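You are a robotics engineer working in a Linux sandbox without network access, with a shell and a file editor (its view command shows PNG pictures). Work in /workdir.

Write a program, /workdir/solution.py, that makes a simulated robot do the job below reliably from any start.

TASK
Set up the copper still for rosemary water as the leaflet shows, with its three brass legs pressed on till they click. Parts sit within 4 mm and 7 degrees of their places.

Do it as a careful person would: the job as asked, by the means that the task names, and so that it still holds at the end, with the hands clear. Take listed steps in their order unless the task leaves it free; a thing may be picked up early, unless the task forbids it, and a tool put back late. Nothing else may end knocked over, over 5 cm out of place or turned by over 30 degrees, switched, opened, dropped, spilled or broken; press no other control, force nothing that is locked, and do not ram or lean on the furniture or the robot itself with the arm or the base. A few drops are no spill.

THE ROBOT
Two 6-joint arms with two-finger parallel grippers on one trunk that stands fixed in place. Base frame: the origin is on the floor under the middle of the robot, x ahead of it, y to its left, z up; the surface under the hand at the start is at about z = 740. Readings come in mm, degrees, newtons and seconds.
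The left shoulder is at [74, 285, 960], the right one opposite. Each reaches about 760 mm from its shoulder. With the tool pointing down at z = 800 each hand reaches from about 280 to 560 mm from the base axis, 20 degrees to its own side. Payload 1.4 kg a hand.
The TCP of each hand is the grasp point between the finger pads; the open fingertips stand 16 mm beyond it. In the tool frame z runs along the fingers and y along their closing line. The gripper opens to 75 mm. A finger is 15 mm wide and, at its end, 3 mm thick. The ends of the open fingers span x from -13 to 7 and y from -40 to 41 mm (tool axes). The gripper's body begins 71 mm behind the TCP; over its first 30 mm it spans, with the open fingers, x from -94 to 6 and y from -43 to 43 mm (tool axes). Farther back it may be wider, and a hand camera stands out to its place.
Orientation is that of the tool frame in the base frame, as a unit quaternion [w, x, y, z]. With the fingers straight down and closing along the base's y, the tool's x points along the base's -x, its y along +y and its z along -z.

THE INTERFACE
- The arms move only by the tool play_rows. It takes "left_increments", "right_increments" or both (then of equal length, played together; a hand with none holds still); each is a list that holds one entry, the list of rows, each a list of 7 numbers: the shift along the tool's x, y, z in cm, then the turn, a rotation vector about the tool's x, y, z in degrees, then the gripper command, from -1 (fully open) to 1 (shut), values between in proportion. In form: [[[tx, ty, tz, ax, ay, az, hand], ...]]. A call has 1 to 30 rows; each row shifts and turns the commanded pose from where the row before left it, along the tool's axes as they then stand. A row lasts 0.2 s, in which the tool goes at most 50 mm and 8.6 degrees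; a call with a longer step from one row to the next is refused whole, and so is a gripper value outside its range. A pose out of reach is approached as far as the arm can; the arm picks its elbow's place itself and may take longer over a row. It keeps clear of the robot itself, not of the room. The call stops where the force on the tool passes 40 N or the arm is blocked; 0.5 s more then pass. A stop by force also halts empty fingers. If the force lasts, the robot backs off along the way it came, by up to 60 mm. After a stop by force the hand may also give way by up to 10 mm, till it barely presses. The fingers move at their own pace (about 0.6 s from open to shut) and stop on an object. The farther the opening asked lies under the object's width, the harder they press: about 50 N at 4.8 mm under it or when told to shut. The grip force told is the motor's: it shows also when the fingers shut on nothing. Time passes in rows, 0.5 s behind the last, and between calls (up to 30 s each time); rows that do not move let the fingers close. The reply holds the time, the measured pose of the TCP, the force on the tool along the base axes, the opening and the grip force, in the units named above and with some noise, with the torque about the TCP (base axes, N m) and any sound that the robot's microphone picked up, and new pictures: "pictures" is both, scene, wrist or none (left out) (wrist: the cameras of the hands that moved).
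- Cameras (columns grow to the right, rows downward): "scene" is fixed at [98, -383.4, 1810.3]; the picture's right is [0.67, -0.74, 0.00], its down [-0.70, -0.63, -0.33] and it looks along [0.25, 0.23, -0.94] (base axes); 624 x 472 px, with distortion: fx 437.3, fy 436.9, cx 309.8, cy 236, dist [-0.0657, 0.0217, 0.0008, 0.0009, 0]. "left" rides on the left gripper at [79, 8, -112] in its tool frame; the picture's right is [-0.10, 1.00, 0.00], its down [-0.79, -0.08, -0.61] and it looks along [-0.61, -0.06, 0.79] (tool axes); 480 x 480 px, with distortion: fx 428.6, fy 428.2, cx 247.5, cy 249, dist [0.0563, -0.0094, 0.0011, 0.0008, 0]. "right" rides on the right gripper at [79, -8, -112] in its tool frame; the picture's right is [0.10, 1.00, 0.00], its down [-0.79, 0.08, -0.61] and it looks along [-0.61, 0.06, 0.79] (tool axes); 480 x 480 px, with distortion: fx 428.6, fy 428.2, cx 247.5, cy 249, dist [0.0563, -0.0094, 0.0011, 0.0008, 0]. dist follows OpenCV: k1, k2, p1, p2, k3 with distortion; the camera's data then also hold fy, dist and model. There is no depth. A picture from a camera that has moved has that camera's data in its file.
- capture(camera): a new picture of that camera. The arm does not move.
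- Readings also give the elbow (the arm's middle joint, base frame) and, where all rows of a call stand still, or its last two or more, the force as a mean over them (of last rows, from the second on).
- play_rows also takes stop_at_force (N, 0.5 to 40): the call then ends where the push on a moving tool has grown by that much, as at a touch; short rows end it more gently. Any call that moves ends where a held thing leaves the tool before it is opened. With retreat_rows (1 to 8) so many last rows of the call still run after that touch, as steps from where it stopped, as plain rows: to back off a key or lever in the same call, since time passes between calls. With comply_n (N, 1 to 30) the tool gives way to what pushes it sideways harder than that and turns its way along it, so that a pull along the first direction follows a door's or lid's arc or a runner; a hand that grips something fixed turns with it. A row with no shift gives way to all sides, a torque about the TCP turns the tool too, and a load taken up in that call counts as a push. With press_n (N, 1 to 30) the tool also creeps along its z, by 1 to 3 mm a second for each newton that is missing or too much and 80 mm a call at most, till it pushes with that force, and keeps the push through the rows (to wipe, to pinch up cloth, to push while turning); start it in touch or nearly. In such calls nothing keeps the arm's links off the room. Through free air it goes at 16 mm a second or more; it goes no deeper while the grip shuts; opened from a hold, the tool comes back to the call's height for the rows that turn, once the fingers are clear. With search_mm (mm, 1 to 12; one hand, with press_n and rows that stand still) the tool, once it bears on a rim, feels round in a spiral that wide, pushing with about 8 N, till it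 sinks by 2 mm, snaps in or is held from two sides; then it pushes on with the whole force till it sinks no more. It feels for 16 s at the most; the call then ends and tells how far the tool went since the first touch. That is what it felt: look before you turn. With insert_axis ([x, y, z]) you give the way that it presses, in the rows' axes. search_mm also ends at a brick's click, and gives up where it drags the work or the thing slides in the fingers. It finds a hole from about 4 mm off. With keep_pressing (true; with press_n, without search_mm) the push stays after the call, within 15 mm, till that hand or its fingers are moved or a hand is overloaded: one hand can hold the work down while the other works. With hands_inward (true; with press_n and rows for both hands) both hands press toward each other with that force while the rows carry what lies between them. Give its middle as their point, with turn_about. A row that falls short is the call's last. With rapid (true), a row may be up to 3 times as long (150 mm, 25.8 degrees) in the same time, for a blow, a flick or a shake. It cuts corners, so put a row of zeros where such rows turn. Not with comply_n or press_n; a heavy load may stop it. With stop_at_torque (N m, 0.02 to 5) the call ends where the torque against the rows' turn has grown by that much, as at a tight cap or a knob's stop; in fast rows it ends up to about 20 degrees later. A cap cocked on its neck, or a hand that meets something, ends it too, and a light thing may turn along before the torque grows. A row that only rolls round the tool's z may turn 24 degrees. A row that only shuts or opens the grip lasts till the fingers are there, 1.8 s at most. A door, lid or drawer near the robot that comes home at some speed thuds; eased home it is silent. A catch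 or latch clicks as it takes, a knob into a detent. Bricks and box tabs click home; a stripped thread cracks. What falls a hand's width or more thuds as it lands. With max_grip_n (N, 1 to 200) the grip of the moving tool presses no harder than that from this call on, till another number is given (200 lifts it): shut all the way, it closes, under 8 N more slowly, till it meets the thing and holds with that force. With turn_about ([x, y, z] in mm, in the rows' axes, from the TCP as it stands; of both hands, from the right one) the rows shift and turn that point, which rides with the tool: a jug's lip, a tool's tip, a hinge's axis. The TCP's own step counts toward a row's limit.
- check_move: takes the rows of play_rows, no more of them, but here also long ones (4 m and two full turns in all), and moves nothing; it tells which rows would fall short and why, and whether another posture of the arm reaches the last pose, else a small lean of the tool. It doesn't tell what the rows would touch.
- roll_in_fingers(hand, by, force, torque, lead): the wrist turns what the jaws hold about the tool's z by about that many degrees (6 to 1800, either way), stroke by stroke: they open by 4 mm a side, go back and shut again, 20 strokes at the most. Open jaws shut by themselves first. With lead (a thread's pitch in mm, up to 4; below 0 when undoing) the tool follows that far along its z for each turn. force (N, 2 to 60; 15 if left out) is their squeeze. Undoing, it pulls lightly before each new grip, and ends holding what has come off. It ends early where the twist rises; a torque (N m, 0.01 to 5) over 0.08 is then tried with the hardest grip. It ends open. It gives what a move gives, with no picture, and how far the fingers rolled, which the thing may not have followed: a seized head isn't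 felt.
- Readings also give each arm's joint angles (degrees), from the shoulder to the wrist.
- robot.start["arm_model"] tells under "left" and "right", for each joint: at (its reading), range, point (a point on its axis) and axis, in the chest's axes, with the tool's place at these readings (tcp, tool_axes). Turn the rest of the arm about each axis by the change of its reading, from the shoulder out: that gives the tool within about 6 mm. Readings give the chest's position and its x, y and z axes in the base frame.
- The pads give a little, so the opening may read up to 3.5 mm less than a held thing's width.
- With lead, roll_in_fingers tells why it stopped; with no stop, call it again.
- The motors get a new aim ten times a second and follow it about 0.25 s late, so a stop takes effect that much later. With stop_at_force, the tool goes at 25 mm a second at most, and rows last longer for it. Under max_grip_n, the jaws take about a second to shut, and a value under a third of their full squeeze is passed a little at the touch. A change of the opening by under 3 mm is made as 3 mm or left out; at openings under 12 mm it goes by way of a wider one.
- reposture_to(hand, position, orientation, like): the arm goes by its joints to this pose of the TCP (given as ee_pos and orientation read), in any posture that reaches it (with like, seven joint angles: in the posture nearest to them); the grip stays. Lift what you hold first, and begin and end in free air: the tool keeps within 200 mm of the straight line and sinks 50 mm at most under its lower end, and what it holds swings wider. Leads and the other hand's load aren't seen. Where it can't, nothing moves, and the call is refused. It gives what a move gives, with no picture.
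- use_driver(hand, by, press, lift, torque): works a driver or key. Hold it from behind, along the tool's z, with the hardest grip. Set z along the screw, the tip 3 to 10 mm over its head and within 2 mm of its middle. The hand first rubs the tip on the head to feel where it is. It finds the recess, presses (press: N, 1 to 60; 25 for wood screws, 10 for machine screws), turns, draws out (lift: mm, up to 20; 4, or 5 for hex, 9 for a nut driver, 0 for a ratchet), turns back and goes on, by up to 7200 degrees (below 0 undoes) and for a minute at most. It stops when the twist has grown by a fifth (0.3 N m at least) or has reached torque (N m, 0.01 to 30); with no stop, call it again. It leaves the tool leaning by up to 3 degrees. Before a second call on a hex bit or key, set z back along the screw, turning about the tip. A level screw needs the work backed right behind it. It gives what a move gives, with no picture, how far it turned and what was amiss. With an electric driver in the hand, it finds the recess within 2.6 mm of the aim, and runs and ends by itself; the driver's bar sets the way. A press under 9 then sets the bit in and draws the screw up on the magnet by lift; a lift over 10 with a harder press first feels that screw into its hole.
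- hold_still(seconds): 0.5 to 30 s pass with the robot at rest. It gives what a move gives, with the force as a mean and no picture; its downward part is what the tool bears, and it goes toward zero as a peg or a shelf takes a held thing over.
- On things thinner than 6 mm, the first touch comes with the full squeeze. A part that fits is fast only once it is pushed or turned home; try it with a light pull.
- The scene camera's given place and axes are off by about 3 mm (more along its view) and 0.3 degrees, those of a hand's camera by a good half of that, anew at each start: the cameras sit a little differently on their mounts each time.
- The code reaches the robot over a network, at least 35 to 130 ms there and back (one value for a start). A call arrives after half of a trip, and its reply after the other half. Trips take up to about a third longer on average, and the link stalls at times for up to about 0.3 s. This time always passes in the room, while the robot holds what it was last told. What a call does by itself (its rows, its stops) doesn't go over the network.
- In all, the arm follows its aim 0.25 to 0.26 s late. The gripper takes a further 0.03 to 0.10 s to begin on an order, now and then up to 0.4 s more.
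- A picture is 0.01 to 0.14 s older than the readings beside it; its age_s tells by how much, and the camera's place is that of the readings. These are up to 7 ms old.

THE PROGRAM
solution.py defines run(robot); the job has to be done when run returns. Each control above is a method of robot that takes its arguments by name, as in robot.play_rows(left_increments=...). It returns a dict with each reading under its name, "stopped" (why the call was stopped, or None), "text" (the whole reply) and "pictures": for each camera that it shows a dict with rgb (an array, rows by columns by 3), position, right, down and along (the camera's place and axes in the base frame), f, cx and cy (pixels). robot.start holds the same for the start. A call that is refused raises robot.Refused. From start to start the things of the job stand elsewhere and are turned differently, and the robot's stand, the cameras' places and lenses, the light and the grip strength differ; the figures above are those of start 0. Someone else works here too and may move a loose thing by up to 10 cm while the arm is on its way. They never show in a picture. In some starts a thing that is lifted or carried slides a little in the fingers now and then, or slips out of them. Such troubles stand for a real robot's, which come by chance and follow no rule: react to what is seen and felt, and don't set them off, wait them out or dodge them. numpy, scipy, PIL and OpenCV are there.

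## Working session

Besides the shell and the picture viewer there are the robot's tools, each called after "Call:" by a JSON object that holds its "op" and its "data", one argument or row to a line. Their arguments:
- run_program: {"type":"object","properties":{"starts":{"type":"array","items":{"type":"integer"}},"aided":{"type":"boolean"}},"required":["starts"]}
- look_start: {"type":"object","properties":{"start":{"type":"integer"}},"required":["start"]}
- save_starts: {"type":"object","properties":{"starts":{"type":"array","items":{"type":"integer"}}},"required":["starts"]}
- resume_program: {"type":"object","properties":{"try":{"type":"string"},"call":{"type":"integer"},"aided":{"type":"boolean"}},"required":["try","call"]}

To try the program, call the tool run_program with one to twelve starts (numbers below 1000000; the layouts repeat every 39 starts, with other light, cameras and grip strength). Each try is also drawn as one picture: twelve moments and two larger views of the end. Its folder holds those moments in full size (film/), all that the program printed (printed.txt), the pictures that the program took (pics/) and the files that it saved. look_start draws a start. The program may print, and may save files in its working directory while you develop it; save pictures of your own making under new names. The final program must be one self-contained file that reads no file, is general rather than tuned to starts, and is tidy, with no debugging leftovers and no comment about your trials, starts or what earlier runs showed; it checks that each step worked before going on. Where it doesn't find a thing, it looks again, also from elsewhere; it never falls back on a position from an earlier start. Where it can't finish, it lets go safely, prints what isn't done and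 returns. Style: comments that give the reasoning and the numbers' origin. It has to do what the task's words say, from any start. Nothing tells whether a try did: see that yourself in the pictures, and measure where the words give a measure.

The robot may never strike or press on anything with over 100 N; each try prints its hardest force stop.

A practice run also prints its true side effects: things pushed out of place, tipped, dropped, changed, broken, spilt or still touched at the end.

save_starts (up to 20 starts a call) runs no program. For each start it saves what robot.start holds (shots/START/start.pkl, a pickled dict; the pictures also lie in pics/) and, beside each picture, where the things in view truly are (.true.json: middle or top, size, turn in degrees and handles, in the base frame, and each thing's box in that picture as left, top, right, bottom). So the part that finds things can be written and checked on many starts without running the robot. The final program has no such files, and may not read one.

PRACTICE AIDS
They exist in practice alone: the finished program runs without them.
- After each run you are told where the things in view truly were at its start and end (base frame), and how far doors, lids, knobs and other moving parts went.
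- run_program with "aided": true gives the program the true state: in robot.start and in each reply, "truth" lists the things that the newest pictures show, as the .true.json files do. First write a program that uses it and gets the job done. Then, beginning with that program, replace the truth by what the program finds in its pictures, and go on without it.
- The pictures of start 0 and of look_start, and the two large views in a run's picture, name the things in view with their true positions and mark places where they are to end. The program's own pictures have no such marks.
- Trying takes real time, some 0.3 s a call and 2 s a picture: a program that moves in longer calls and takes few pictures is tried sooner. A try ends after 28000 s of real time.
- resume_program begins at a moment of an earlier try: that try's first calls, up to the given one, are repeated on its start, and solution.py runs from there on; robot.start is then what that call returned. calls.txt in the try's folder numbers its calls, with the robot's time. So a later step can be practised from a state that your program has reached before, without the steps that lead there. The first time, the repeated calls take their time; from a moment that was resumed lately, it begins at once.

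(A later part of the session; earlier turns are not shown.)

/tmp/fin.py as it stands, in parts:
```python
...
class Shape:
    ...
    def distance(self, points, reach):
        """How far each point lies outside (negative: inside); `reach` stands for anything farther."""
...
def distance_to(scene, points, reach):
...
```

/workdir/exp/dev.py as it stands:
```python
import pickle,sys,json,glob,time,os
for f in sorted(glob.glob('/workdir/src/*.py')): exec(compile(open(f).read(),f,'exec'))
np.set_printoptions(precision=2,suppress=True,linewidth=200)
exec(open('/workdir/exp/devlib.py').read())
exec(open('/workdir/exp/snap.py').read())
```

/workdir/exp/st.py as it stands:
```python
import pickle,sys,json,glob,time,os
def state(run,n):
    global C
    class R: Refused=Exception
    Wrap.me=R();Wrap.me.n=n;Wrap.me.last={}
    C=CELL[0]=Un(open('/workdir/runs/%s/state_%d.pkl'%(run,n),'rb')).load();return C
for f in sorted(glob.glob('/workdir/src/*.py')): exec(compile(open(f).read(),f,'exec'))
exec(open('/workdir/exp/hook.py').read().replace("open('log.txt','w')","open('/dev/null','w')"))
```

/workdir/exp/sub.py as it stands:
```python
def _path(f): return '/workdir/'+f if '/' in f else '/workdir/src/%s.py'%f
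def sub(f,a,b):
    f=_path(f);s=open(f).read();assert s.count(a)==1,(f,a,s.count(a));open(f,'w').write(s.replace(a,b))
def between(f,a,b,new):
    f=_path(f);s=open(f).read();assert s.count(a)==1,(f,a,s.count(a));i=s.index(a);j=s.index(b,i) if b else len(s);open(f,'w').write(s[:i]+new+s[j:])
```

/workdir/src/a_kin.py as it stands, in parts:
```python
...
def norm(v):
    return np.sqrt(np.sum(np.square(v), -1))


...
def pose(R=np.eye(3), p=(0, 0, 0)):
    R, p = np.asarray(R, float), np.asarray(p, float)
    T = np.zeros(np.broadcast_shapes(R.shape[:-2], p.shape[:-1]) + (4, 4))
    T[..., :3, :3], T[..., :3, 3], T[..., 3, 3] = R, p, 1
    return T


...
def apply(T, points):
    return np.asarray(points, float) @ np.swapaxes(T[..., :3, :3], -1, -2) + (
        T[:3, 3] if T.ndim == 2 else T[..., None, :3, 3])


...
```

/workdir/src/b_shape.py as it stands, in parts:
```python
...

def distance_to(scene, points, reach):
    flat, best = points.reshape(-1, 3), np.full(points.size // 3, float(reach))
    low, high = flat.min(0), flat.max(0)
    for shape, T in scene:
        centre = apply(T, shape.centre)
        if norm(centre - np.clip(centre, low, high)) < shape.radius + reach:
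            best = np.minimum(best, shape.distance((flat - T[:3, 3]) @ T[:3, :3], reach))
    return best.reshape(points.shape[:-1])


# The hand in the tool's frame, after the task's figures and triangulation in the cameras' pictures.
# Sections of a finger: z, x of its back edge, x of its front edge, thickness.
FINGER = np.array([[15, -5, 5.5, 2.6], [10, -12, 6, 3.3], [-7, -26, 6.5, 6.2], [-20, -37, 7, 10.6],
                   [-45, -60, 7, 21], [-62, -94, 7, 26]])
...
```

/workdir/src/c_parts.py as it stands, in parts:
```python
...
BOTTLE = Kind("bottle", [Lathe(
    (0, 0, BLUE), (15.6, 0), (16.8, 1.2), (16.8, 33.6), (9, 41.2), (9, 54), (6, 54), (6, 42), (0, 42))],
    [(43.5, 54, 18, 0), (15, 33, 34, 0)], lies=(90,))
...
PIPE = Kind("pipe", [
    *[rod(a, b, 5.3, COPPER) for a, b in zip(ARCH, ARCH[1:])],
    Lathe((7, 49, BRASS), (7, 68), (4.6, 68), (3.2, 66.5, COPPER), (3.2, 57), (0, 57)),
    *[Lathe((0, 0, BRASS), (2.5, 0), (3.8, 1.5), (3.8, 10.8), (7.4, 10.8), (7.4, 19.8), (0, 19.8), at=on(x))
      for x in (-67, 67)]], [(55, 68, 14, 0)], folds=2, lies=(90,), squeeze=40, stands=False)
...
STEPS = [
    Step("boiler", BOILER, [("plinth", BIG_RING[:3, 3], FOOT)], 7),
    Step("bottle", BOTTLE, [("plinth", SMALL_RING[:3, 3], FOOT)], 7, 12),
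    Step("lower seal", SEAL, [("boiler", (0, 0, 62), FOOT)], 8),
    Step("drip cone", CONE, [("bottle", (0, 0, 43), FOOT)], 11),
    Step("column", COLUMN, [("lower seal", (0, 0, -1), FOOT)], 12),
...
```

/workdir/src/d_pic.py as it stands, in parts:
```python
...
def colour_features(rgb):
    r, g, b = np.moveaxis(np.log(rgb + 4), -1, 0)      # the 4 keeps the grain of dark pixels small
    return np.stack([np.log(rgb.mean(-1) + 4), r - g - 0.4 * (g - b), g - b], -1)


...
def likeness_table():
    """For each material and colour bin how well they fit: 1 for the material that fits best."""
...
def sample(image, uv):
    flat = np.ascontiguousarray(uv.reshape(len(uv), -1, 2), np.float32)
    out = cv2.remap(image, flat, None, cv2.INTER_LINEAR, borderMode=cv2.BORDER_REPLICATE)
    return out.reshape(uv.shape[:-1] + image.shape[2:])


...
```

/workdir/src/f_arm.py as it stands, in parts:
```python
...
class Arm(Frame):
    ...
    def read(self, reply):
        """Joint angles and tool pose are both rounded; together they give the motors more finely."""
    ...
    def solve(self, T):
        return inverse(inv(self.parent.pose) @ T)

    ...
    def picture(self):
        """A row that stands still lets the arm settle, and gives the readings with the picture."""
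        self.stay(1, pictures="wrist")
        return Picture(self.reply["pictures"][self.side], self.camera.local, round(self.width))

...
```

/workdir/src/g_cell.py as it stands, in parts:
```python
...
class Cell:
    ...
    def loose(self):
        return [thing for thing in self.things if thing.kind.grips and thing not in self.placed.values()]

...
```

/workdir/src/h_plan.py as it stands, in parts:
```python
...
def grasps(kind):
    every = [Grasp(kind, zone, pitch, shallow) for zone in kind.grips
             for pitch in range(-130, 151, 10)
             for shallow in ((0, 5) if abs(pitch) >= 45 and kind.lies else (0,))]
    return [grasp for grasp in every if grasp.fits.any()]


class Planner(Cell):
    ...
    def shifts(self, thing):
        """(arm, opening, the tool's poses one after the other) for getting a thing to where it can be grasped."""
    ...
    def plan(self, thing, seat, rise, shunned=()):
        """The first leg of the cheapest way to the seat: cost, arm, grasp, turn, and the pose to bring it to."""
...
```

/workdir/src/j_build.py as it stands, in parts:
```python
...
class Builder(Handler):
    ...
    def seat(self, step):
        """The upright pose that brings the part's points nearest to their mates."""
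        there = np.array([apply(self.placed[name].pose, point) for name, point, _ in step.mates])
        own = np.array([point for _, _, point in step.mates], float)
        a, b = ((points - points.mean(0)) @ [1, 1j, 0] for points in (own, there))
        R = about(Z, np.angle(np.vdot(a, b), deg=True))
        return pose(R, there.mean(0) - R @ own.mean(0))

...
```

```bash
cd /workdir; cat src/i_survey.py; cat src/d_search.py
```

```text
# ----------------------------------------------------------------------------------------------
# Finding things: the plinth, then by it the arms' errors, then the board, then the parts.
# ----------------------------------------------------------------------------------------------
def novelty(directions, known, most):
    """Degrees from each direction to the nearest known one; more than `most` is no better."""
    return np.minimum(angle(directions[:, None], np.array(known)).min(1), most)


class Surveyor(Planner):
    def view(self, arm, target, wish=lambda sight, q: 0):
        """Look down at a point from high enough to pass over whatever is not known yet."""
        self.park(self.other(arm))
        choices = self.viewpoint(arm, target, (290, 340, 400, 470), (40, 50, 60, 70, 80), lambda sight, q: (
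            wish(sight, q) + 3 * (1 - sight[:, 2]) + abs(q[:, 5]) / 100), (self.plinth,))
        if not self.visit(arm, choices):
            return []
        picture = arm.picture()
        if self.plinth:
            self.look(arm, self.plinth, picture=picture)
        return [View(picture, arm.camera.pose, self.fixed() * bool(self.board) + self.other(arm).body())]

    def find_plinth(self):
        """It stands level on the board, which fixes the room's height and upright for the filter."""
        self.things, self.plinth = [], None
        plinth = Thing(self.belief, PLINTH, np.eye(4), np.zeros(6))
        for (x, y), arm in itertools.product(((480, -40), (400, -120), (560, 60), (560, -160), (400, 120)), self.arms):
            target, along = np.r_[self.random.normal((x, y), 15), BOARD_TOP], np.zeros(3)
            for _ in range(3):      # once a part of it shows, look at its middle, with its length across the picture
                fits = []
                for view in self.view(arm, target, lambda sight, q: 4 * abs(sight @ along)):
                    view.include([(TABLE_SHAPE, on(300, 0, BOARD_TOP))])
                    for _, T in sorted(view.guesses(PLINTH, lambda point: BOARD_TOP), key=lambda guess: -guess[0])[:6]:
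                        plinth.reset(None, T, [20, 20, 0.3, 0.1, 0.1, 5])
                        fits.append((self.sight(arm, view.picture, plinth), T))
                fits = [fit for fit in fits if fit[0].quality > 0.5]
                if not fits:
                    break
                sighting, T = max(fits, key=lambda fit: fit[0].quality)
                # With one ring alone in view, it would fit as well turned half round that ring.
                rings = apply(sighting.pose, np.array([BIG_RING, SMALL_RING])[:, :3, 3])
                if sighting.quality > 0.62 and view.picture.clear(view.picture.project(rings)).all():
                    plinth.reset(None, T, [300, 300, 0.3, 0.1, 0.1, 50])    # the guess came from this same picture
                    self.accept(arm, plinth, sighting)
                    self.things, self.plinth, self.placed["plinth"] = [plinth], plinth, plinth
                    return
                along, target = (arm.camera.pose @ sighting.pose)[:3, [0, 3]].T
        raise Trouble("the plinth is not to be seen")

    def calibrate(self, arm):
        """Six sightings of the plinth, from postures as unlike as may be, pin the arm's errors down."""
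        def unlike(sight, q):
            return -norm((q[:, None] - postures) * [1.5, 1, 1, 1, 1, 0.7]).min(1) / 25 * (attempt > 0)

        postures, views, missed = [arm.joints], [], 0
        for attempt in range(20):
            self.park(self.other(arm))
            choices = self.viewpoint(arm, self.plinth.middle, (290, 350, 420), (35, 50, 65, 80), unlike,
                                     without=(self.plinth,), spins=(-35, 0, 35))
            if not self.visit(arm, choices):
                break
            postures.append(arm.joints)
            picture = arm.picture()
            sighting = self.sight(arm, picture, self.plinth)
            if sighting.quality > 0.6 and sighting.surprise < 50:
                self.accept(arm, self.plinth, sighting)
                views, missed = views + [View(picture, arm.camera.pose, self.other(arm).body())], 0
            elif (missed := missed + 1) % 3 == 0:       # an earlier fit was wrong, or the plinth was moved
                self.belief.cov[arm.slots, arm.slots] += Arm.SPREADS.ravel() ** 2
                self.find_plinth()
                postures, views = [arm.joints], []
            if len(views) == 6:
                return views[2:]
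        raise Trouble(f"the {arm.side} hand's camera does not make out the plinth")

    def find_board(self, views):
        """The rectangle of the board's size that holds the most of its colour; it lies square to the robot."""
        for arm, sign in zip(self.arms[::-1], (-1, 1)):
            for ahead in (-130, 20):
                views += self.view(arm, self.plinth.middle + [ahead, 380 * sign, 0])
        x, y = np.arange(100, 800, 4), np.arange(-700, 700, 4)
        points = np.stack(grid(x, y, [BOARD_TOP]), 1)
        votes, counts = np.zeros((2, len(points)))
        for view in views:
            at = apply(inv(view.camera), points)
            uv = view.picture.project(at)
            seen = view.picture.clear(uv) & (at[:, 2] > 50) & (norm(at) < 700)
            mat, table = (view.picture.likeness(np.full(len(uv), material), uv) for material in (MAT, TABLE))
            votes, counts = votes + seen * (mat - table), counts + seen
        size = (BOARD.shape.high[1::-1] / 2).round().astype(int) + 1
        total = cv2.blur((votes / np.maximum(counts, 1)).reshape(len(x), len(y)), tuple(size), borderType=0)
        T = pose(p=points[total.argmax()] - 8 * Z)
        self.board = self.add(BOARD, T, [0.5, 0.5, 0.1, 0.02, 0.02, 0.1])
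        cov = np.diag([8, 8, 0.3, 0.1, 0.1, 1.5]) ** 2
        self.board.local = agree(views, BOARD, T, [(PLINTH.shape, self.plinth.pose), (TABLE_SHAPE, T)], cov).pose
        for view in views:
            view.include(self.fixed())
        return views

    def cover(self, views, near, reach, aside):
        """More views, until they show all of the table within `reach` of a point."""
        cells = apply(self.board.pose, np.stack(grid(np.arange(-190, 290, 24), np.arange(-528, 529, 24), [35]), 1))
        cells = cells[(distance_to(self.fixed(), cells, 10) > 5) & (norm((cells - near)[:, :2]) < reach)]
        more = []
        while True:
            for view in views + more:
                cells = cells[~view.shows(cells)]
            if not len(cells):
                return more
            arm = self.arms[not np.any(cells[:, 1] > 0)]
            own = cells[(cells[:, 1] > 0) == (arm.side == "left")]
            crowd = norm(own[:, None] - own) < 110
            target = own[crowd[crowd.sum(1).argmax()]].mean(0)
            target = own[norm(own - target).argmin()]
            toward = direction(heading(arm.parent.pose[:3, 3] - target) + aside, 55)
            more += self.view(arm, target, lambda sight, q: angle(sight, toward) / 15 * bool(aside))
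            cells = cells[norm(cells - target) > 40]

    def steadiness(self, find):
        """How far to believe in a pose, since a part can look much alike in another: it neither floats nor
        sinks in, and it is tilted as on a bare floor, unless something holds it up."""
        points = apply(find.pose, find.kind.shape.corners[::3])
        gaps = distance_to(self.scene([thing for thing in self.loose() if overlapping(find, thing)]), points, 12)
        sunk = np.max(self.floor_at(points) - points[:, 2])
        askew = abs(angle(find.pose[:3, 2], Z) - find.kind.rest(find.pose))
        held = np.interp(gaps[points[:, 2] > points[:, 2].min() + 7].min(initial=12), (3, 7), (0.95, 0))
        within_reach = distance_to(self.surroundings(), points + 50 * Z, 1).max() > 0
        return (np.interp(gaps.min(), (3, 8), (1, 0.75)) * np.interp(sunk, (3.5, 9), (1, 0.7)) * within_reach
                * max(np.interp(askew, (5, 18, 35), (1, 0.95, 0.75)), held))

    def match(self, views, kind, T, others=()):
        find = agree(views, kind, T, others)
        return Find(*np.multiply(find[:2], self.steadiness(find)), kind, find.pose)

    def search(self, views, kind):
        """The few places where a thing of this kind fits best."""
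        # One attitude looks much like another in colour, so each way of resting gets its share of the fits.
        guesses = [(gain, T, view) for view in views for gain, T in view.guesses(kind, self.floor_at)]
        fits = [(self.match([view], kind, T), view)
                for _, T, view in best_of_each(guesses, lambda guess: kind.rest(guess[1]), 12)]
        distinct = []
        for find, view in sorted(fits, key=lambda fit: -fit[0].quality):
            if find.quality > 0.2 and not any(alike(find, other) for _, other, _ in distinct):
                distinct.append((find.quality, find, view))
        return [self.match([first] + [view for view in views if view is not first], kind, find.pose)
                for quality, find, first in best_of_each(distinct, lambda fit: kind.rest(fit[1].pose), 3)
                if quality > 0.6 * distinct[0][0]]

    def choose(self, kinds, finds, least):
        """The best finds that do not contradict each other, one for each of the kinds at most."""
        chosen, finds = [], [find for find in finds if find.quality > least]
        for find in sorted(finds, key=lambda find: -find.quality):
            if (sum(other.kind is find.kind for other in chosen) < kinds.count(find.kind)
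                    and all(other.evidence < find.evidence for other in rivals(find, finds))
                    and not any(overlapping(find, other) for other in chosen + self.loose())):
                chosen.append(find)
        return chosen

    def view_again(self, find, views, others):
        """From a new side, where none of the others is in the way."""
        target = apply(find.pose, find.kind.shape.centre)
        known = [unit(view.camera[:3, 3] - target) for view in views if view.shows(target[None])[0]] or [Z]
        around = [(other.kind.shape, shifted(other.pose, -target)) for other in others if other is not find]
        return self.view(self.arms[bool(target[1] < 0)], target, lambda sight, q: (
            2 * np.isfinite(trace(around, sight)[0]) - novelty(sight, known, 40) / 12))

    @staticmethod
    def note(thing, T):
        """A find is good to about 2 mm and 3 degrees."""
        thing.reset(None, T, [2, 2, 1.5, 3, 3, thing.kind.folds], pose(p=thing.shape.centre))

    def identify(self, kinds, views):
        """Add the things of these kinds that the views show. Each gets one more look, an unsure one up to three."""
        finds, fresh, unsure = [], views, []
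        for look in range(3):
            for kind in dict.fromkeys([find.kind for find in unsure] or kinds):
                finds += self.search(fresh, kind)
            likely, fresh = self.choose(kinds, finds, 0.3), []
            for find in sorted(unsure or likely, key=lambda find: find.pose[1, 3]):
                fresh += self.view_again(find, views + fresh, likely)
            views += fresh
            finds = [self.match(views[::-1], find.kind, find.pose, [
                (other.kind.shape, other.pose) for other in likely if not overlapping(find, other)])
                for find in finds if find.quality > 0.25]
            trace_("finds", *["%s %.2f/%.0f %s %.0f;" % (k.name, q, e, apply(T, k.shape.centre).round(), angle(T[:3, 2], Z)) for q, e, k, T in sorted(finds, key=lambda f: -f[0])[:30]])
            unsure = [find for find in self.choose(kinds, finds, 0.3) if find.quality < 0.48
                      or any(other.evidence > 0.7 * find.evidence for other in rivals(find, finds))]
            if not unsure:
                break
        sure = self.choose(kinds, finds, 0.38)
        for _, _, kind, T in sure:
            self.note(self.add(kind, T, np.zeros(6)), T)
            kinds.remove(kind)
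            for view in views:
                view.include([(kind.shape, T)])
        return bool(sure)

    def locate(self, kinds, near, views=()):
        """Search for things: round a point, then all over the table, then again from either side."""
        for arm in self.arms:
            self.park(arm)
        views = list(views)
        with self.avoiding([(UNSEEN, np.eye(4))]):
            for reach, aside in ((140, 0), (2000, 0), (2000, 50), (2000, -50))[len(kinds) > 2:]:
                if kinds:
                    views = views[-30:] + self.cover([] if aside else views, near, reach, aside)
                while kinds and self.identify(kinds, views):    # each thing found makes its neighbours plainer
                    pass

    def reconsider(self, thing, views):
        """Views from close by tell best how a thing lies. Gives whether that is otherwise than was thought."""
        own = self.match(views, thing.kind, thing.pose)
        if thing.kind.lies and (own.quality < 0.55 or thing.kind.rest(own.pose)):
            for other in sorted(rivals(own, self.search(views, thing.kind)), key=lambda find: -find.evidence):
                if other.evidence > 1.15 * own.evidence + 5 and other.quality > max(own.quality, 0.38):
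                    self.note(thing, other.pose)
                    return True
        return False

    def confirm(self, things):
        """Look at things from up to three sides. Gives those that were not found."""
        missing = [thing for thing in things if not thing.fast]
        for thing in things:
            sides = [Z]
            while thing in missing and len(sides) < 4:
                arms = sorted(self.arms, key=lambda arm: norm(arm.parent.pose[:3, 3] - thing.middle))
                arm = next((arm for arm in arms if not arm.held), arms[0])
                self.park(self.other(arm))
                if not self.visit(arm, self.viewpoint(
                        arm, thing.middle, (240, 300, 380), (20, 35, 50, 65, 80), without=(thing,),
                        wish=lambda sight, q: -novelty(sight, sides, 45) / 15)):
                    break
                sides.append(unit(arm.camera.pose[:3, 3] - thing.middle))
                found = self.look(arm, *dict.fromkeys([self.plinth, *missing]))
                missing = [other for other in missing if not found.get(other)]
        return missing

    def follow_plinth(self):
        """It has been shifted, with all that is on it."""
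        self.plinth.doubt([50, 50, 0, 0, 0, 15])
        with self.avoiding([(UNSEEN, on(0, 0, 160))]):
            for arm, aside in itertools.product(self.arms, (0, 80, -80)):
                views = self.view(arm, self.plinth.middle + aside * Y)
                if views and self.belief.relation(self.plinth, self.board)[1][0, 0] < 5 ** 2:
                    return
        raise Trouble("the plinth is not to be seen")

    def survey(self):
        self.board = None
        with self.avoiding([(UNSEEN, np.eye(4))]):
            self.find_plinth()
            views = self.find_board([view for arm in self.arms for view in self.calibrate(arm)])
        self.locate([step.kind for step in STEPS], self.plinth.middle, views)
        self.surveyed = True


# ----------------------------------------------------------------------------------------------
# Searching: colour tells where a thing may be and how it may lie, then its edges decide.
# ----------------------------------------------------------------------------------------------
class View:
    """A picture with its camera's pose, and what every third pixel should show."""
    UV = np.stack(grid(np.arange(1.0, 480, 3), np.arange(1.0, 480, 3))[::-1], 1)
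    SIDE = 160

    def __init__(self, picture, camera, scene):
        self.picture, self.camera, self.others = picture, camera, []
        self.rays, self.open = picture.rays(self.UV).astype(np.float32), picture.clear(self.UV)
        self.distance, self.material = np.full(len(self.UV), np.inf), np.full(len(self.UV), OTHER)
        self.include(scene)

    def include(self, scene):
        scene = [(shape, inv(self.camera) @ T) for shape, T in scene]
        distance, material, _ = trace(scene, self.rays)
        self.material = np.where(distance < self.distance, material, self.material)
        self.distance, self.others = np.minimum(distance, self.distance), self.others + scene

    def evidence(self):
        """For each material and pixel, by how much it fits better than what should be there."""
        likeness = likeness_table()[:, self.picture.bin[1::3, 1::3].ravel()]
        expected = likeness[self.material, np.arange(len(self.UV))]
        floor = np.where(self.material <= TABLE, likeness[:WOOD].max(0), expected)
        weight = self.open * np.where(self.material <= WOOD, 1, 0.6 * (self.material < OTHER))  # parts are less plain
        return ((likeness - floor) * weight).reshape(-1, self.SIDE, self.SIDE)

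    def shows(self, points):
        """Whether a small thing at each point would be in plain view."""
        at = apply(inv(self.camera), points)
        uv = self.picture.project(at)
        u, v = np.clip(uv // 3, 0, self.SIDE - 1).astype(int).T
        free = self.picture.clear(uv[:, None] + 20 * direction(np.arange(0, 360, 60))[:, :2]).all(1)
        return free & (at[:, 2] > 50) & (norm(at) < np.minimum(self.distance[v * self.SIDE + u] + 20, 540))

    def resting(self, kind, R, uv, floor_at):
        """The pose in which a thing, turned by R, rests with its middle at a pixel."""
        eye, ray = self.camera[:3, 3], self.camera[:3, :3] @ self.picture.rays(np.asarray(uv, float))
        middle, height = eye + ray * (BOARD_TOP - eye[2]) / ray[2], R[2] @ kind.shape.centre - kind.lowest(R)
        for _ in range(2):
            middle = eye + ray * (floor_at(middle) + height - eye[2]) / ray[2]
        return pose(R, middle - R @ kind.shape.centre)

    def guesses(self, kind, floor_at):
        """(overlap, pose) for the likeliest attitudes at each patch of the kind's colours."""
        evidence, shape, attitudes = self.evidence(), kind.shape, kind.attitudes()
        patches = np.maximum(evidence[list(kind.colours)].max(0), 0)
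        if np.sum(patches > 0.5) < 12:
            return
        scale = self.picture.focal[0] / 3 * shape.radius        # coarse pixels, times the distance
        smooth = cv2.GaussianBlur(patches ** 2, (0, 0), 0.4 * scale / np.median(self.distance[patches.ravel() > 0.5]))
        peaks = np.flatnonzero((smooth == cv2.dilate(smooth, np.ones((9, 9)))) & (smooth > 0.05))
        for peak in peaks[np.argsort(-smooth.ravel()[peaks])[:5]]:
            if (self.camera[2, :3] @ self.rays[peak]) > -0.25:
                continue
            found = []
            for R in attitudes:
                T = inv(self.camera) @ self.resting(kind, R, self.UV[peak], floor_at)
                radius = scale / apply(T, shape.centre)[2]
                around = np.stack(grid(*[np.unique(np.linspace(-1.2, 1.2, 25) * radius // 1)] * 2), 1)
                shifts = np.stack(grid(*[np.unique(np.linspace(-0.6, 0.6, 13) * radius // 1)] * 2), 1)
                around = around[norm(around) < 1.2 * radius]
                distance, material, _ = trace([(shape, T)], self.picture.rays(self.UV[peak] + 3 * around))
                inside = distance < np.inf
                u, v = np.clip(self.UV[peak] // 3 + around[:, None] + shifts, 0, self.SIDE - 1).astype(int).T
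                gain = evidence[material[inside], v[:, inside], u[:, inside]].sum(1)
                gain = (gain - 0.6 * patches[v[:, ~inside], u[:, ~inside]].sum(1)) / max(inside.sum(), 1)
                found.append((gain.max(), R, self.UV[peak] + 3 * shifts[gain.argmax()]))
            for gain, R, uv in best_of_each(found, lambda find: kind.rest(find[1]), 3):
                if gain > 0.08:
                    yield gain, self.resting(kind, R, uv, floor_at)


def best_of_each(items, group, count):
    """Of items that begin with their score, the best few of each group, the best first."""
    chosen = []
    for item in sorted(items, key=lambda item: -item[0]):
        if sum(group(other) == group(item) for other in chosen) < count:
            chosen.append(item)
    return chosen


def rest_covariance(kind, T):
    """Of a pose that rests on the floor, or with one side on the board's edge (by up to 17 degrees)."""
    reach = 0.1 * kind.shape.radius
    A = adjoint(pose(T[:3, :3].T, kind.shape.centre)) * [reach, reach, 2.5, 7, 7, 7]
    return A @ A.T


# Quality, the share of its edges that show, tells best what a thing is. Evidence counts the sharp
# ones among them, and tells best how it lies: a wrong attitude can fit well, but only a part of it.
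Find = collections.namedtuple("Find", "quality evidence kind pose")


def agree(views, kind, T, others=(), cov=None):
    """Fit a pose to all views that show it."""
    A = adjoint(pose(p=kind.shape.centre)) * [1.5, 1.5, 1.5, 0.3, 0.3, 0.3]        # each camera's own error
    noise, cov = A @ A.T, rest_covariance(kind, T) if cov is None else cov
    qualities, weights, evidence = [0], [12], 0
    for view in views:
        middle = apply(inv(view.camera) @ T, kind.shape.centre)
        if middle[2] + kind.shape.radius < 100 or norm(middle[:2]) > 0.8 * middle[2] + kind.shape.radius:
            continue
        seen = Sighting(view.picture, kind.shape, inv(view.camera) @ T, cov + noise,
                        view.others + [(shape, inv(view.camera) @ U) for shape, U in others])
        if seen.visible:
            # Where colours tell nothing, grain passes for half of the edges, but for faint ones.
            qualities.append(seen.quality * np.interp(seen.sharpness, (0.12, 0.3), (0.65, 1)))
            weights.append(len(seen.outline))
            evidence += len(seen.outline) * (seen.sharpness - 0.15)
        if seen.quality > 0.3:
            T = stepped(T, cov @ np.linalg.solve(cov + noise, seen.step))
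            H = np.linalg.solve(np.eye(6) + seen.information @ noise, seen.information)
            cov = np.linalg.inv(np.linalg.inv(cov) + H)
    return Find(np.average(qualities, weights=weights), evidence, kind, T)


def overlapping(a, b):
    """Whether two finds or things would be the same object; one of other colours may lie in or on it."""
    apart = apply(a.pose, a.kind.shape.centre) - apply(b.pose, b.kind.shape.centre)
    radii = a.kind.shape.high[1] + b.kind.shape.high[1]
    return bool(a.kind.colours & b.kind.colours) and norm(apart[:2]) < 0.6 * radii + 4


def alike(a, b):
    """Whether two finds or things of one kind lie the same way."""
    apart = (a.pose - b.pose)[:3] @ [0, 0, a.kind.shape.centre[2], 1]
    return norm(apart) < 10 and angle(a.pose[:3, 2], b.pose[:3, 2]) < 25


def rivals(find, finds):
    """Those of the finds that have the same thing lie otherwise."""
    return [other for other in finds if other.kind is find.kind and overlapping(find, other) and not alike(find, other)]
```

```bash
cd /workdir; sed -n 1,150p src/d_pic.py
```

```text
# ----------------------------------------------------------------------------------------------
# Pictures
# ----------------------------------------------------------------------------------------------
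# A colour is (light, tint, warmth): log brightness, log red/green less 0.4 of the warmth (the share
# that goes with a lamp's colour), log green/blue; all relative to the grey fingers, which removes
# exposure and cast. Material, mean and spread, as measured on the kit:
COLOURS = np.array([
    [MAT, 0.98, -0.110, 0.00, 0.25, 0.016, 0.035],
    [TABLE, 1.28, 0.016, 0.12, 0.25, 0.016, 0.04],
    [WOOD, 0.45, 0.172, 0.23, 0.30, 0.030, 0.07],
    [COPPER, 0.55, 0.36, 0.57, 0.40, 0.07, 0.16],
    [COPPER, 1.30, 0.24, 0.28, 0.30, 0.07, 0.12],       # its glare
    [COPPER, -0.10, 1.00, 0.80, 0.40, 0.45, 0.35],      # its hollows
    [BRASS, 0.40, -0.20, 1.15, 0.35, 0.16, 0.33],
    [RED, 0.55, 0.92, 0.11, 0.35, 0.10, 0.08],
    [BLUE, 0.30, -0.05, -0.60, 0.45, 0.15, 0.28],
    [BLUE, 0.65, 0.03, -0.12, 0.30, 0.08, 0.16],        # its sides, which mirror the table
    [STEEL, 1.00, 0.008, 0.01, 0.35, 0.028, 0.07],
    [BLACK, -0.30, 0.005, -0.03, 0.45, 0.04, 0.07],
    [BLACK, -0.25, 0.10, 0.06, 0.30, 0.05, 0.08],       # beside copper
    [WHITE, 1.10, -0.005, -0.055, 0.45, 0.018, 0.045],
    [WHITE, 0.85, 0.010, 0.04, 0.35, 0.020, 0.05],      # its underside, lit by the table
    [WHITE, 0.95, -0.065, -0.01, 0.30, 0.025, 0.05],    # lit by the mat
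    [HERB, 0.15, -0.41, 0.30, 0.30, 0.07, 0.08],
    [MIRROR, 0.78, -0.09, 0.01, 0.25, 0.025, 0.04],     # bright steel over the mat
    [MIRROR, 0.80, 0.00, 0.06, 0.30, 0.035, 0.05],      # over the table
    [MIRROR, 1.00, 0.008, 0.01, 0.35, 0.028, 0.07]])    # where it faces up
SHADE = np.array([-0.9, 0, 0.11])       # in the hand's shadow there is only the room's warmer light


def colour_features(rgb):
    r, g, b = np.moveaxis(np.log(rgb + 4), -1, 0)      # the 4 keeps the grain of dark pixels small
    return np.stack([np.log(rgb.mean(-1) + 4), r - g - 0.4 * (g - b), g - b], -1)


def colour_bin(colour):
    """Index into the table of likenesses; the bins are finest near grey, where materials crowd."""
    light = np.clip(colour[..., 0] * 6 + 12.5, 0, 31).astype(np.int32)
    hue = np.clip(np.arcsinh(colour[..., 1:] * np.float32([14, 10])) * 7 + 28.5, 0, 55).astype(np.int32)
    return (light * 56 + hue[..., 0]) * 56 + hue[..., 1]


@functools.lru_cache(maxsize=None)
def likeness_table():
    """For each material and colour bin how well they fit: 1 for the material that fits best."""
    hues = np.sinh((np.arange(56) - 28) / 7)
    colours = np.stack(grid((np.arange(32) - 12) / 6, hues / 14, hues / 10), -1)
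    fits = np.zeros((OTHER, len(colours)))
    for material, *row in COLOURS:
        for shade, share in ((0, 1), (SHADE, 0.3 * (material != BLACK))):
            odds = np.sum(((colours - shade - row[:3]) / row[3:]) ** 2, -1)
            fits[int(material)] += share * (1 + odds / 5) ** -4 / np.sqrt(np.prod(row[3:]))
    return np.sqrt(np.concatenate([fits / fits.max(0), np.ones_like(fits[:1])])).astype(np.float32)


def sample(image, uv):
    flat = np.ascontiguousarray(uv.reshape(len(uv), -1, 2), np.float32)
    out = cv2.remap(image, flat, None, cv2.INTER_LINEAR, borderMode=cv2.BORDER_REPLICATE)
    return out.reshape(uv.shape[:-1] + image.shape[2:])


class Lens:
    def __init__(self, data):
        self.focal = np.array([data["f"], data.get("fy", data["f"])], float)
        self.middle = np.array([data["cx"], data["cy"]], float) - 0.5
        self.dist = np.array(data.get("dist", np.zeros(5)), float)
        self.size = np.array(np.shape(data["rgb"])[1::-1])

    def project(self, points):
        """Pixels of points in the camera's frame (OpenCV's lens model)."""
        x, y = np.moveaxis(points[..., :2] / np.maximum(points[..., 2:], 1), -1, 0)
        k1, k2, p1, p2, k3 = self.dist
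        rr = np.minimum(x * x + y * y, 2)
        gain = 1 + rr * (k1 + rr * (k2 + rr * k3))
        return np.stack([x * gain + 2 * p1 * x * y + p2 * (rr + 2 * x * x),
                         y * gain + 2 * p2 * x * y + p1 * (rr + 2 * y * y)], -1) * self.focal + self.middle

    def rays(self, uv):
        flat = (uv - self.middle) / self.focal
        points = np.concatenate([flat, np.ones_like(flat[..., :1])], -1)
        for _ in range(2):
            points[..., :2] += (uv - self.project(points)) / self.focal
        return unit(points)


class Picture(Lens):
    def __init__(self, data, mount, opening):
        super().__init__(data)
        hand = np.zeros(self.size[::-1], np.uint8)
        for hull in hand_shape(opening).hulls[:-2]:
            corners = self.project(apply(inv(mount), hull.corners))
            cv2.fillConvexPoly(hand, cv2.convexHull(corners.round().astype(np.int32)), 1)
        outside = cv2.distanceTransform(1 - hand, cv2.DIST_L2, 3)
        self.free = outside > 4 + np.arange(self.size[1])[:, None] ** 2 / 25000     # nearer is less sure
        self.rgb = cv2.GaussianBlur(np.asarray(data["rgb"], np.float32), (0, 0), 0.8)
        grey = np.median(self.rgb[cv2.erode(hand, np.ones((25, 25))) > 0][::7], 0)
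        colour = colour_features(cv2.GaussianBlur(self.rgb, (0, 0), 0.6)) - colour_features(grey)
        self.bin = colour_bin(colour - self._lighting(colour))

    def _lighting(self, colour):
        """The light changes over the table, and is not the fingers'. Mat, table and plinth show how."""
        off = colour[5::10, 5::10, None] - COLOURS[:3, 1:4]
        light, blur = np.zeros(3), functools.partial(cv2.GaussianBlur, ksize=(0, 0), sigmaX=8, borderType=0)
        for spread in ([0.6, 0.035, 0.12], [0.5, 0.025, 0.08], [0.4, 0.02, 0.06]):
            weight = self.free[5::10, 5::10, None] / (1 + np.sum(((off - light[..., None, :]) / spread) ** 2, -1)) ** 2
            light = blur(np.sum(off * weight[..., None], 2)) / (blur(weight.sum(2)) + 0.003)[..., None]
        return cv2.resize(light.astype(np.float32), self.free.shape[::-1])

    def clear(self, uv):
        inside = np.all((uv > 3) & (uv < self.size - 4), -1)
        u, v = np.moveaxis(np.where(inside[..., None], uv + 0.5, 0).astype(int), -1, 0)
        return inside & self.free[v, u]

    def likeness(self, material, uv):
        """The fit of the colour at uv (n, ..., 2) to each row's material (n)."""
        u, v = np.moveaxis(np.clip(uv + 0.5, 0, self.size - 1).astype(int), -1, 0)
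        return likeness_table()[material.reshape((-1,) + (1,) * (u.ndim - 1)), self.bin[v, u]]


class Outline:
    """The visible edges of a shape at pose T in the camera, with the materials on both sides."""

    def __init__(self, picture, shape, T, others, most=600):
        points, tangents, active = shape.edges(-T[:3, 3] @ T[:3, :3])
        source = np.flatnonzero(active & (shape.trust > 0))
        at = apply(T, points[source])
        uv = picture.project(at)
        keep = np.flatnonzero((at[:, 2] > 30) & picture.clear(uv))
        # Samples closer than 3 px along an edge would only repeat each other.
        stride = max(1.0, 3 * norm(apply(T, shape.centre)) / picture.focal[0] / shape.SPACING * (not shape.hulls),
                     len(keep) / most)
        keep = keep[np.arange(0, len(keep) - 0.5, stride).astype(int)]
        source, at, uv = source[keep], at[keep], uv[keep]
        along = picture.project(at + 0.2 * tangents[source] @ T[:3, :3].T) - uv
        normal = unit(along)[:, ::-1] * [1, -1]
        rays = picture.rays(np.concatenate([uv - 1.5 * normal, uv + 1.5 * normal]))
        distance, material, index = (a.reshape(2, -1) for a in trace([(shape, T)] + others, rays))
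        pixel = norm(at) / picture.focal[0]
        # An edge shows if the shape is there on one side, and the sight gets that far on one side.
        seen = np.any(index == 0, 0) & (distance.max(0) > norm(at) - 0.7 - 3 * pixel)
        seen &= ~np.any((index != 0) & (distance < norm(at) - 4), 0) & (norm(along) > 0.05 / pixel)
        seen &= shape.hit(-T[:3, 3] @ T[:3, :3], unit(at) @ T[:3, :3])[0] > norm(at) - 4
        # A faint edge (one material) right beside a plain one (two materials) would snap to that.
        strong = (material[0] != material[1]) & ~((material.max(0) == MIRROR) & (material.min(0) <= TABLE))
        if np.any(seen & strong):
            seen &= strong | (cKDTree(uv[seen & strong]).query(uv)[0] > 3.5)
        self.source, self.uv, self.normal = source[seen], uv[seen], normal[seen]
        self.local, self.material, self.own = points[self.source], material[:, seen], index[:, seen] == 0
```

```bash
cd /workdir; sed -n 150,273p src/d_pic.py; grep -n "\.rgb\|sample(" src/*.py | cut -c1-160; sed -n 1,30p src/a_kin.py
```

```text
        self.local, self.material, self.own = points[self.source], material[:, seen], index[:, seen] == 0
        self.weight = np.where(strong[seen], 1, 0.35) * shape.trust[self.source]

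    def __len__(self):
        return len(self.uv)

    def response(self, picture, uv, rows=slice(None)):
        """Contrast across the edges if they lay at uv (n, ..., 2), and a merit from 0 to 1.

        The merit grows with the contrast (half at a twentieth of the brightness) and with the fit
        of the colours on both sides; what lies behind the shape is less certain and counts less."""
        shape = (-1,) + (1,) * (uv.ndim - 2)
        normal = self.normal[rows].reshape(shape + (2,))
        before, after = sample(picture.rgb, uv - 0.8 * normal), sample(picture.rgb, uv + 0.8 * normal)
        contrast = norm(after - before)
        merit = picture.clear(uv) / (1 + ((0.0144 * (before + after).sum(-1) + 2.5) / (contrast + 1e-3)) ** 2)
        for k, sign in enumerate((-1, 1)):
            floor = np.where(self.own[k, rows], 0.12, 0.35).reshape(shape)
            merit = merit * (floor + (1 - floor) * picture.likeness(self.material[k, rows], uv + sign * 2 * normal))
        return contrast, merit

    def candidates(self, picture, reach):
        """Along each normal, the offsets (px) of the peaks of contrast and their merits."""
        s = np.arange(-reach, reach + 0.1, 0.7)
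        contrast, merit = self.response(picture, self.uv[:, None] + s[:, None] * self.normal[:, None])
        a, b, c = contrast[:, :-2], contrast[:, 1:-1], contrast[:, 2:]
        offset = s[1:-1] + 0.7 * np.clip(0.5 * (c - a) / np.maximum(2 * b - a - c, 1e-6), -0.5, 0.5)
        merit = ((b > a) & (b >= c)) * merit[:, 1:-1]
        order = np.argsort(-merit, 1)[:, :5]
        return np.take_along_axis(offset, order, 1), np.take_along_axis(merit, order, 1)

    def jacobian(self, picture, T):
        """Pixels along each normal for a step of the pose."""
        at = apply(T, self.local)
        flat = self.normal * picture.focal / at[:, 2:]
        shift = np.c_[flat, -np.sum(flat * at[:, :2], 1) / at[:, 2]] @ T[:3, :3]
        return np.c_[shift, np.cross(self.local, shift) * RAD]


class Sighting:
    """The pose of a shape whose edges fit a picture best, given a guess and its covariance.

    others, as (shape, pose), may hide it, and so may riders, whose poses count from its own.
    quality is the share of the edges that were found (0 to 1), information tells how sharply they
    fix the pose, and step leads from the guess to it."""
    FEWEST = 14

    def __init__(self, picture, shape, guess, cov, others, riders=(), start=np.zeros(6)):
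        def around():
            return others + [(rider, self.pose @ T) for rider, T in riders]

        self.guess, self.pose, self.step, self.quality = guess, stepped(guess, start), start, 0.0
        self.outline = Outline(picture, shape, self.pose, around())
        if not self.visible:
            return
        J, rest = self.outline.jacobian(picture, self.pose), cov
        if np.percentile(np.sum(J @ cov * J, 1), 90) > 2.5 ** 2:
            rest = self._slide(picture, cov)
        self.doubt = np.sqrt(np.percentile(np.sum(J @ rest * J, 1), 90))
        # From wide to narrow, each edge is drawn to the peaks near it in proportion to their merits.
        rounds = ((31.5, (16, 12, 9)), (18.9, (9, 7, 5)), (10.5, (5, 3.5, 2.5)), (6.3, (2.5, 1.8, 1.2)),
                  (3.5, (1.1, 0.8, 0.7)))
        prior = np.linalg.inv(cov)
        for reach, widths in rounds[np.sum(self.doubt < np.array([8, 4.5, 2])):]:
            if self.step is not start:
                self.outline = Outline(picture, shape, self.pose, around())
            if not self.visible:
                return
            offset, merit = self.outline.candidates(picture, reach)
            # The 7th unknown: blur and glare make a silhouette look up to half a pixel fat or thin.
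            J = np.c_[self.outline.jacobian(picture, self.pose), -np.diff(1.0 * self.outline.own, axis=0).T]
            x, before, P = np.zeros(7), np.r_[self.step, 0], block_diag(prior, 0.3 ** -2)
            for width in np.repeat(widths, 3):
                share = merit * np.exp(-0.5 * ((offset - (J @ x)[:, None]) / width) ** 2)
                share /= share.sum(1, keepdims=True) + 0.1
                weight = self.outline.weight / width ** 2 / 2
                H = J.T @ ((weight * share.sum(1))[:, None] * J)
                x = np.linalg.solve(H + P, J.T @ (weight * np.sum(share * offset, 1)) - P @ before)
            self.step = self.step + x[:6]
            self.pose = stepped(guess, self.step)
        self.found = share.sum(1)
        self.sharpness = np.sum(share * merit, 1).mean()
        self.edge = np.average(self.found, weights=self.outline.weight)
        self.fill = self._fill(picture, shape, around())
        self.quality = self.edge * self.fill
        # Hundreds of edges would claim hundredths of a mm; the models and the light allow only this.
        H = H[:6, :6] - np.outer(H[6, :6], H[6, :6]) / (H[6, 6] + P[6, 6])
        sight, A = -self.pose[:3, 3] @ self.pose[:3, :3] - shape.centre, adjoint(pose(p=shape.centre))
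        floor = block_diag(0.1 ** 2 * np.eye(3) + 0.002 ** 2 * np.outer(sight, sight),
                           (8 / shape.radius) ** 2 * np.eye(3))
        damping = np.linalg.inv(np.eye(6) + H @ A @ floor @ A.T)
        self.information = damping @ H
        self.step = np.linalg.solve(self.information + prior, damping @ (H + prior) @ self.step)
        self.pose, self.surprise = stepped(guess, self.step), self.step @ prior @ self.step

    @property
    def visible(self):
        return len(self.outline) >= self.FEWEST

    def _fill(self, picture, shape, others):
        """How well the colours within the outline fit."""
        uv = self.outline.uv
        uv = np.stack(grid(*np.linspace(uv.min(0), uv.max(0), 18).T), 1)
        _, material, index = trace([(shape, self.pose)] + others, picture.rays(uv))
        inside = (index == 0) & picture.clear(uv)
        return (picture.likeness(material[inside], uv[inside]).sum() + 1) / (inside.sum() + 1.5)

    def _slide(self, picture, cov):
        """Shift the whole outline over the part of the picture where it may be. Gives the doubt that is left."""
        middle = self.outline.local.mean(0)
        nudged = apply(stepped(self.pose, np.eye(6) * 0.01), middle[None])[:, 0]
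        G = (picture.project(nudged) - picture.project(apply(self.pose, middle))).T / 0.01
        C = G @ cov @ G.T + np.eye(2)
        spread = np.sqrt(np.diag(C))
        pitch = max(1.2, np.sqrt(spread.prod()) / 9)
        shifts = np.stack(grid(*[np.arange(-3.5 * s, 3.5 * s, pitch) for s in spread]), 1)
        odds = np.sum(shifts @ np.linalg.inv(C) * shifts, 1)
        shifts, odds = shifts[odds < 12], odds[odds < 12]
        rows = slice(None, None, 1 + len(self.outline) // 100)
        merit = self.outline.response(picture, self.outline.uv[rows, None] + shifts, rows)[1]
        best = np.argmax(self.outline.weight[rows] @ merit * (1 - 0.01 * odds))
        self.step = self.step + cov @ G.T @ np.linalg.solve(C, shifts[best])
        self.pose = stepped(self.guess, self.step)
        return cov - cov @ G.T @ np.linalg.solve(C, G @ cov)
src/d_pic.py:58:def sample(image, uv):
src/d_pic.py:97:        self.rgb = cv2.GaussianBlur(np.asarray(data["rgb"], np.float32), (0, 0), 0.8)
src/d_pic.py:98:        grey = np.median(self.rgb[cv2.erode(hand, np.ones((25, 25))) > 0][::7], 0)
src/d_pic.py:99:        colour = colour_features(cv2.GaussianBlur(self.rgb, (0, 0), 0.6)) - colour_features(grey)
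src/d_pic.py:163:        before, after = sample(picture.rgb, uv - 0.8 * normal), sample(picture.rgb, uv + 0.8 * normal)
"""Sets up the copper still as its leaflet shows.

The arms are soft and read their pose some millimetres and degrees wrong, while the fits leave about
one millimetre. So everything is done by sight: a model of each part is fitted to its edges in the hand
cameras' pictures, and one filter keeps the parts' poses together with the arms' own errors.

1. Find the plinth, calibrate both arms on it, then find the board and the sixteen parts.
2. For each step of the leaflet choose a hand and a grasp, look again and fetch the part, and lower it
   into its seat while the other hand watches from the side. A leg is pressed until it clicks.
3. A step counts only when its part is seen to sit. What was moved or has dropped is searched for anew.
"""
import collections
import contextlib
import functools
import itertools

import cv2
import numpy as np
from scipy.linalg import block_diag
from scipy.optimize import lsq_linear
from scipy.sparse.csgraph import dijkstra
from scipy.spatial import ConvexHull, cKDTree
from scipy.spatial.transform import Rotation

# ----------------------------------------------------------------------------------------------
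# Poses are 4x4 matrices (mm) and angles are degrees. A "step" is a shift and a rotation vector
# in a pose's own axes, as in the robot's rows.
# ----------------------------------------------------------------------------------------------
X, Y, Z = np.eye(3)
RAD = np.pi / 180
```

```bash
cd /workdir; cat > /tmp/e.py <<'E'
exec(open('/workdir/exp/sub.py').read())
between('d_pic','def sample(image, uv):','class Lens:','')
between('d_pic','        self.rgb = cv2.GaussianBlur(np.asarray','        self.bin = colour_bin','''        rgb = cv2.GaussianBlur(np.asarray(data["rgb"], np.float32), (0, 0), 0.8)
        grey = np.median(rgb[cv2.erode(hand, np.ones((25, 25))) > 0][::7], 0)
        colour = colour_features(cv2.GaussianBlur(rgb, (0, 0), 0.6)) - colour_features(grey)
        self.rgb = (256 * rgb).astype(np.uint16)        # half the memory: a search keeps dozens of pictures
''')
sub('d_pic','''    def clear(self, uv):''','''    def sample(self, uv):
        flat = np.ascontiguousarray(uv.reshape(len(uv), -1, 2), np.float32)
        values = cv2.remap(self.rgb, flat, None, cv2.INTER_LINEAR, borderMode=cv2.BORDER_REPLICATE)
        return values.reshape(uv.shape[:-1] + (3,)) / np.float32(256)

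    def clear(self, uv):''')
sub('d_pic','sample(picture.rgb, uv - 0.8 * normal), sample(picture.rgb, uv + 0.8 * normal)','picture.sample(uv - 0.8 * normal), picture.sample(uv + 0.8 * normal)')
between('b_shape','def distance_to(scene, points, reach):','''

# The hand in''','''def distance_to(scene, points, reach):
    """How far each point is from the nearest (shape, pose), up to `reach`; in portions, to spare memory."""
    flat, best = points.reshape(-1, 3), np.full(points.size // 3, float(reach))
    for first in range(0, len(flat), 20000):
        some, least = flat[first:first + 20000], best[first:first + 20000]
        low, high = some.min(0), some.max(0)
        for shape, T in scene:
            centre = apply(T, shape.centre)
            if norm(centre - np.clip(centre, low, high)) < shape.radius + reach:
                least[:] = np.minimum(least, shape.distance((some - T[:3, 3]) @ T[:3, :3], reach))
    return best.reshape(points.shape[:-1])
''')
E
cat > /tmp/t.py <<'E'
import resource
def rss(): return resource.getrusage(0).ru_maxrss//1024
exec(open('/workdir/exp/st.py').read())
print('import',rss());likeness_table();print('table',rss())
for rr,n,kind in (('039_start218',1139,PIPE),('039_start218',1182,PIPE),('031_start200',327,BOTTLE)):
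    C=state(rr,n);t=[t for t in C.loose() if t.kind is kind][0];t0=time.time()
    print(rr,n,t.middle,t.pose[:3,2]);grasps(kind);print('grasps',rss())
    try: C.plan(t,C.seat([s for s in STEPS if s.kind is kind][0]),30)
    except NoWay: pass
    print('plan',rss(),time.time()-t0)
    for arm,o,T in itertools.islice(C.shifts(t),2): a=T[0];print('  ',arm.side,o,a[:3,3],'z',a[:3,2],'y',a[:3,1],(T[1]-a)[:3,3],(T[-1]-a)[:3,3],arm.solve(a).round())
    print('  %.1f s'%(time.time()-t0),rss())
E
python /tmp/t.py; python /tmp/e.py; python /tmp/t.py
```

```text
import 98
table 136
039_start218 1139 [341.54  13.77 765.85] [0.97 0.12 0.23]
grasps 136
plan 136 0.5593326091766357
   right 24 [351.51  33.4  775.13] z [ 0.  0. -1.] y [-0.99 -0.12  0.  ] [0. 0. 3.] [-28.28  28.28   3.5 ] [ 54.  54.  73.  53.  89. -43.]
   right 24 [351.51  33.4  775.13] z [ 0.  0. -1.] y [-0.99 -0.12  0.  ] [0. 0. 3.] [-34.64  20.     3.5 ] [ 54.  54.  73.  53.  89. -43.]
  3.8 s 799
039_start218 1182 [312.09  46.23 755.05] [ 0.99  0.12 -0.03]
grasps 799
plan 799 0.08215522766113281
   right 40 [333.57  45.85 763.82] z [ 0.  0. -1.] y [-0.99 -0.13  0.  ] [0. 0. 3.] [-40.     0.     3.81] [ 57.  55.  73.  52.  89. -40.]
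   right 40 [333.57  45.85 763.82] z [ 0.  0. -1.] y [-0.99 -0.13  0.  ] [0. 0. 3.] [-34.64 -20.     3.81] [ 57.  55.  73.  52.  89. -40.]
  2.0 s 807
031_start200 327 [151.82 -50.32 760.17] [-1.    0.05  0.02]
grasps 807
plan 807 4.627396821975708
   right 48 [172.94 -51.33 764.89] z [-0.49  0.1  -0.87] y [0.21 0.98 0.  ] [0. 0. 3.] [120.     0.     8.15] [ 45.  40. 118.  40.  65.  53.]
  11.1 s 807
import 98
table 136
039_start218 1139 [341.54  13.77 765.85] [0.97 0.12 0.23]
grasps 136
plan 136 0.6887753009796143
   right 24 [351.51  33.4  775.13] z [ 0.  0. -1.] y [-0.99 -0.12  0.  ] [0. 0. 3.] [-28.28  28.28   3.5 ] [ 54.  54.  73.  53.  89. -43.]
   right 24 [351.51  33.4  775.13] z [ 0.  0. -1.] y [-0.99 -0.12  0.  ] [0. 0. 3.] [-34.64  20.     3.5 ] [ 54.  54.  73.  53.  89. -43.]
  3.5 s 165
039_start218 1182 [312.09  46.23 755.05] [ 0.99  0.12 -0.03]
grasps 165
plan 165 0.0764002799987793
   right 40 [333.57  45.85 763.82] z [ 0.  0. -1.] y [-0.99 -0.13  0.  ] [0. 0. 3.] [-40.     0.     3.81] [ 57.  55.  73.  52.  89. -40.]
   right 40 [333.57  45.85 763.82] z [ 0.  0. -1.] y [-0.99 -0.13  0.  ] [0. 0. 3.] [-34.64 -20.     3.81] [ 57.  55.  73.  52.  89. -40.]
  1.8 s 173
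031_start200 327 [151.82 -50.32 760.17] [-1.    0.05  0.02]
grasps 173
plan 173 4.438266754150391
   right 48 [172.94 -51.33 764.89] z [-0.49  0.1  -0.87] y [0.21 0.98 0.  ] [0. 0. 3.] [120.     0.     8.15] [ 45.  40. 118.  40.  65.  53.]
  10.7 s 173
```

```bash
cd /workdir; cat exp/show.py | head -30; ls runs/039_start218/pics | awk -F_ '$1>1140 && $1<1330' | grep png | tr '\n' ' '; python exp/show.py 039_start218 1149,1192,1198,1231,1280,1329 pipe 400
```

```text
exec(open('/workdir/exp/dev.py').read())
"show.py RUN n,n,n [kind|-] [size] : crops with and without dots"
L=load(sys.argv[1]);ns=[int(x) for x in sys.argv[2].split(',')];name=sys.argv[3] if len(sys.argv)>3 and sys.argv[3]!='-' else None
size=int(sys.argv[4]) if len(sys.argv)>4 else 300
S=[s for s in L['snaps'] if s['n'] in ns]
def crop(s):
    n=[g['name'] for g in s['sights'] if name and g['name'].startswith(name)]
    return around(s,n[0],1.7) if n else None
ims=[overlay(s,dots=False,crop=crop(s),size=size) for s in S]+[overlay(s,crop=crop(s),size=size) for s in S]
montage(ims,len(S))
1142_right.png 1143_left.png 1146_right.png 1147_left.png 1150_right.png 1151_left.png 1154_right.png 1159_left.png 1163_left.png 1166_left.png 1169_left.png 1179_right.png 1184_left.png 1187_left.png 1190_left.png 1193_left.png 1199_right.png 1202_right.png 1207_left.png 1214_right.png 1217_right.png 1230_left.png 1233_left.png 1237_left.png 1240_left.png 1245_right.png 1251_left.png 1258_right.png 1261_right.png 1264_right.png 1267_right.png 1280_left.png 1283_left.png 1286_left.png 1289_left.png 1292_left.png 1297_left.png 1300_left.png 1303_left.png 1306_left.png 1309_left.png 1318_left.png 1321_left.png 1324_left.png 1327_left.png 
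```

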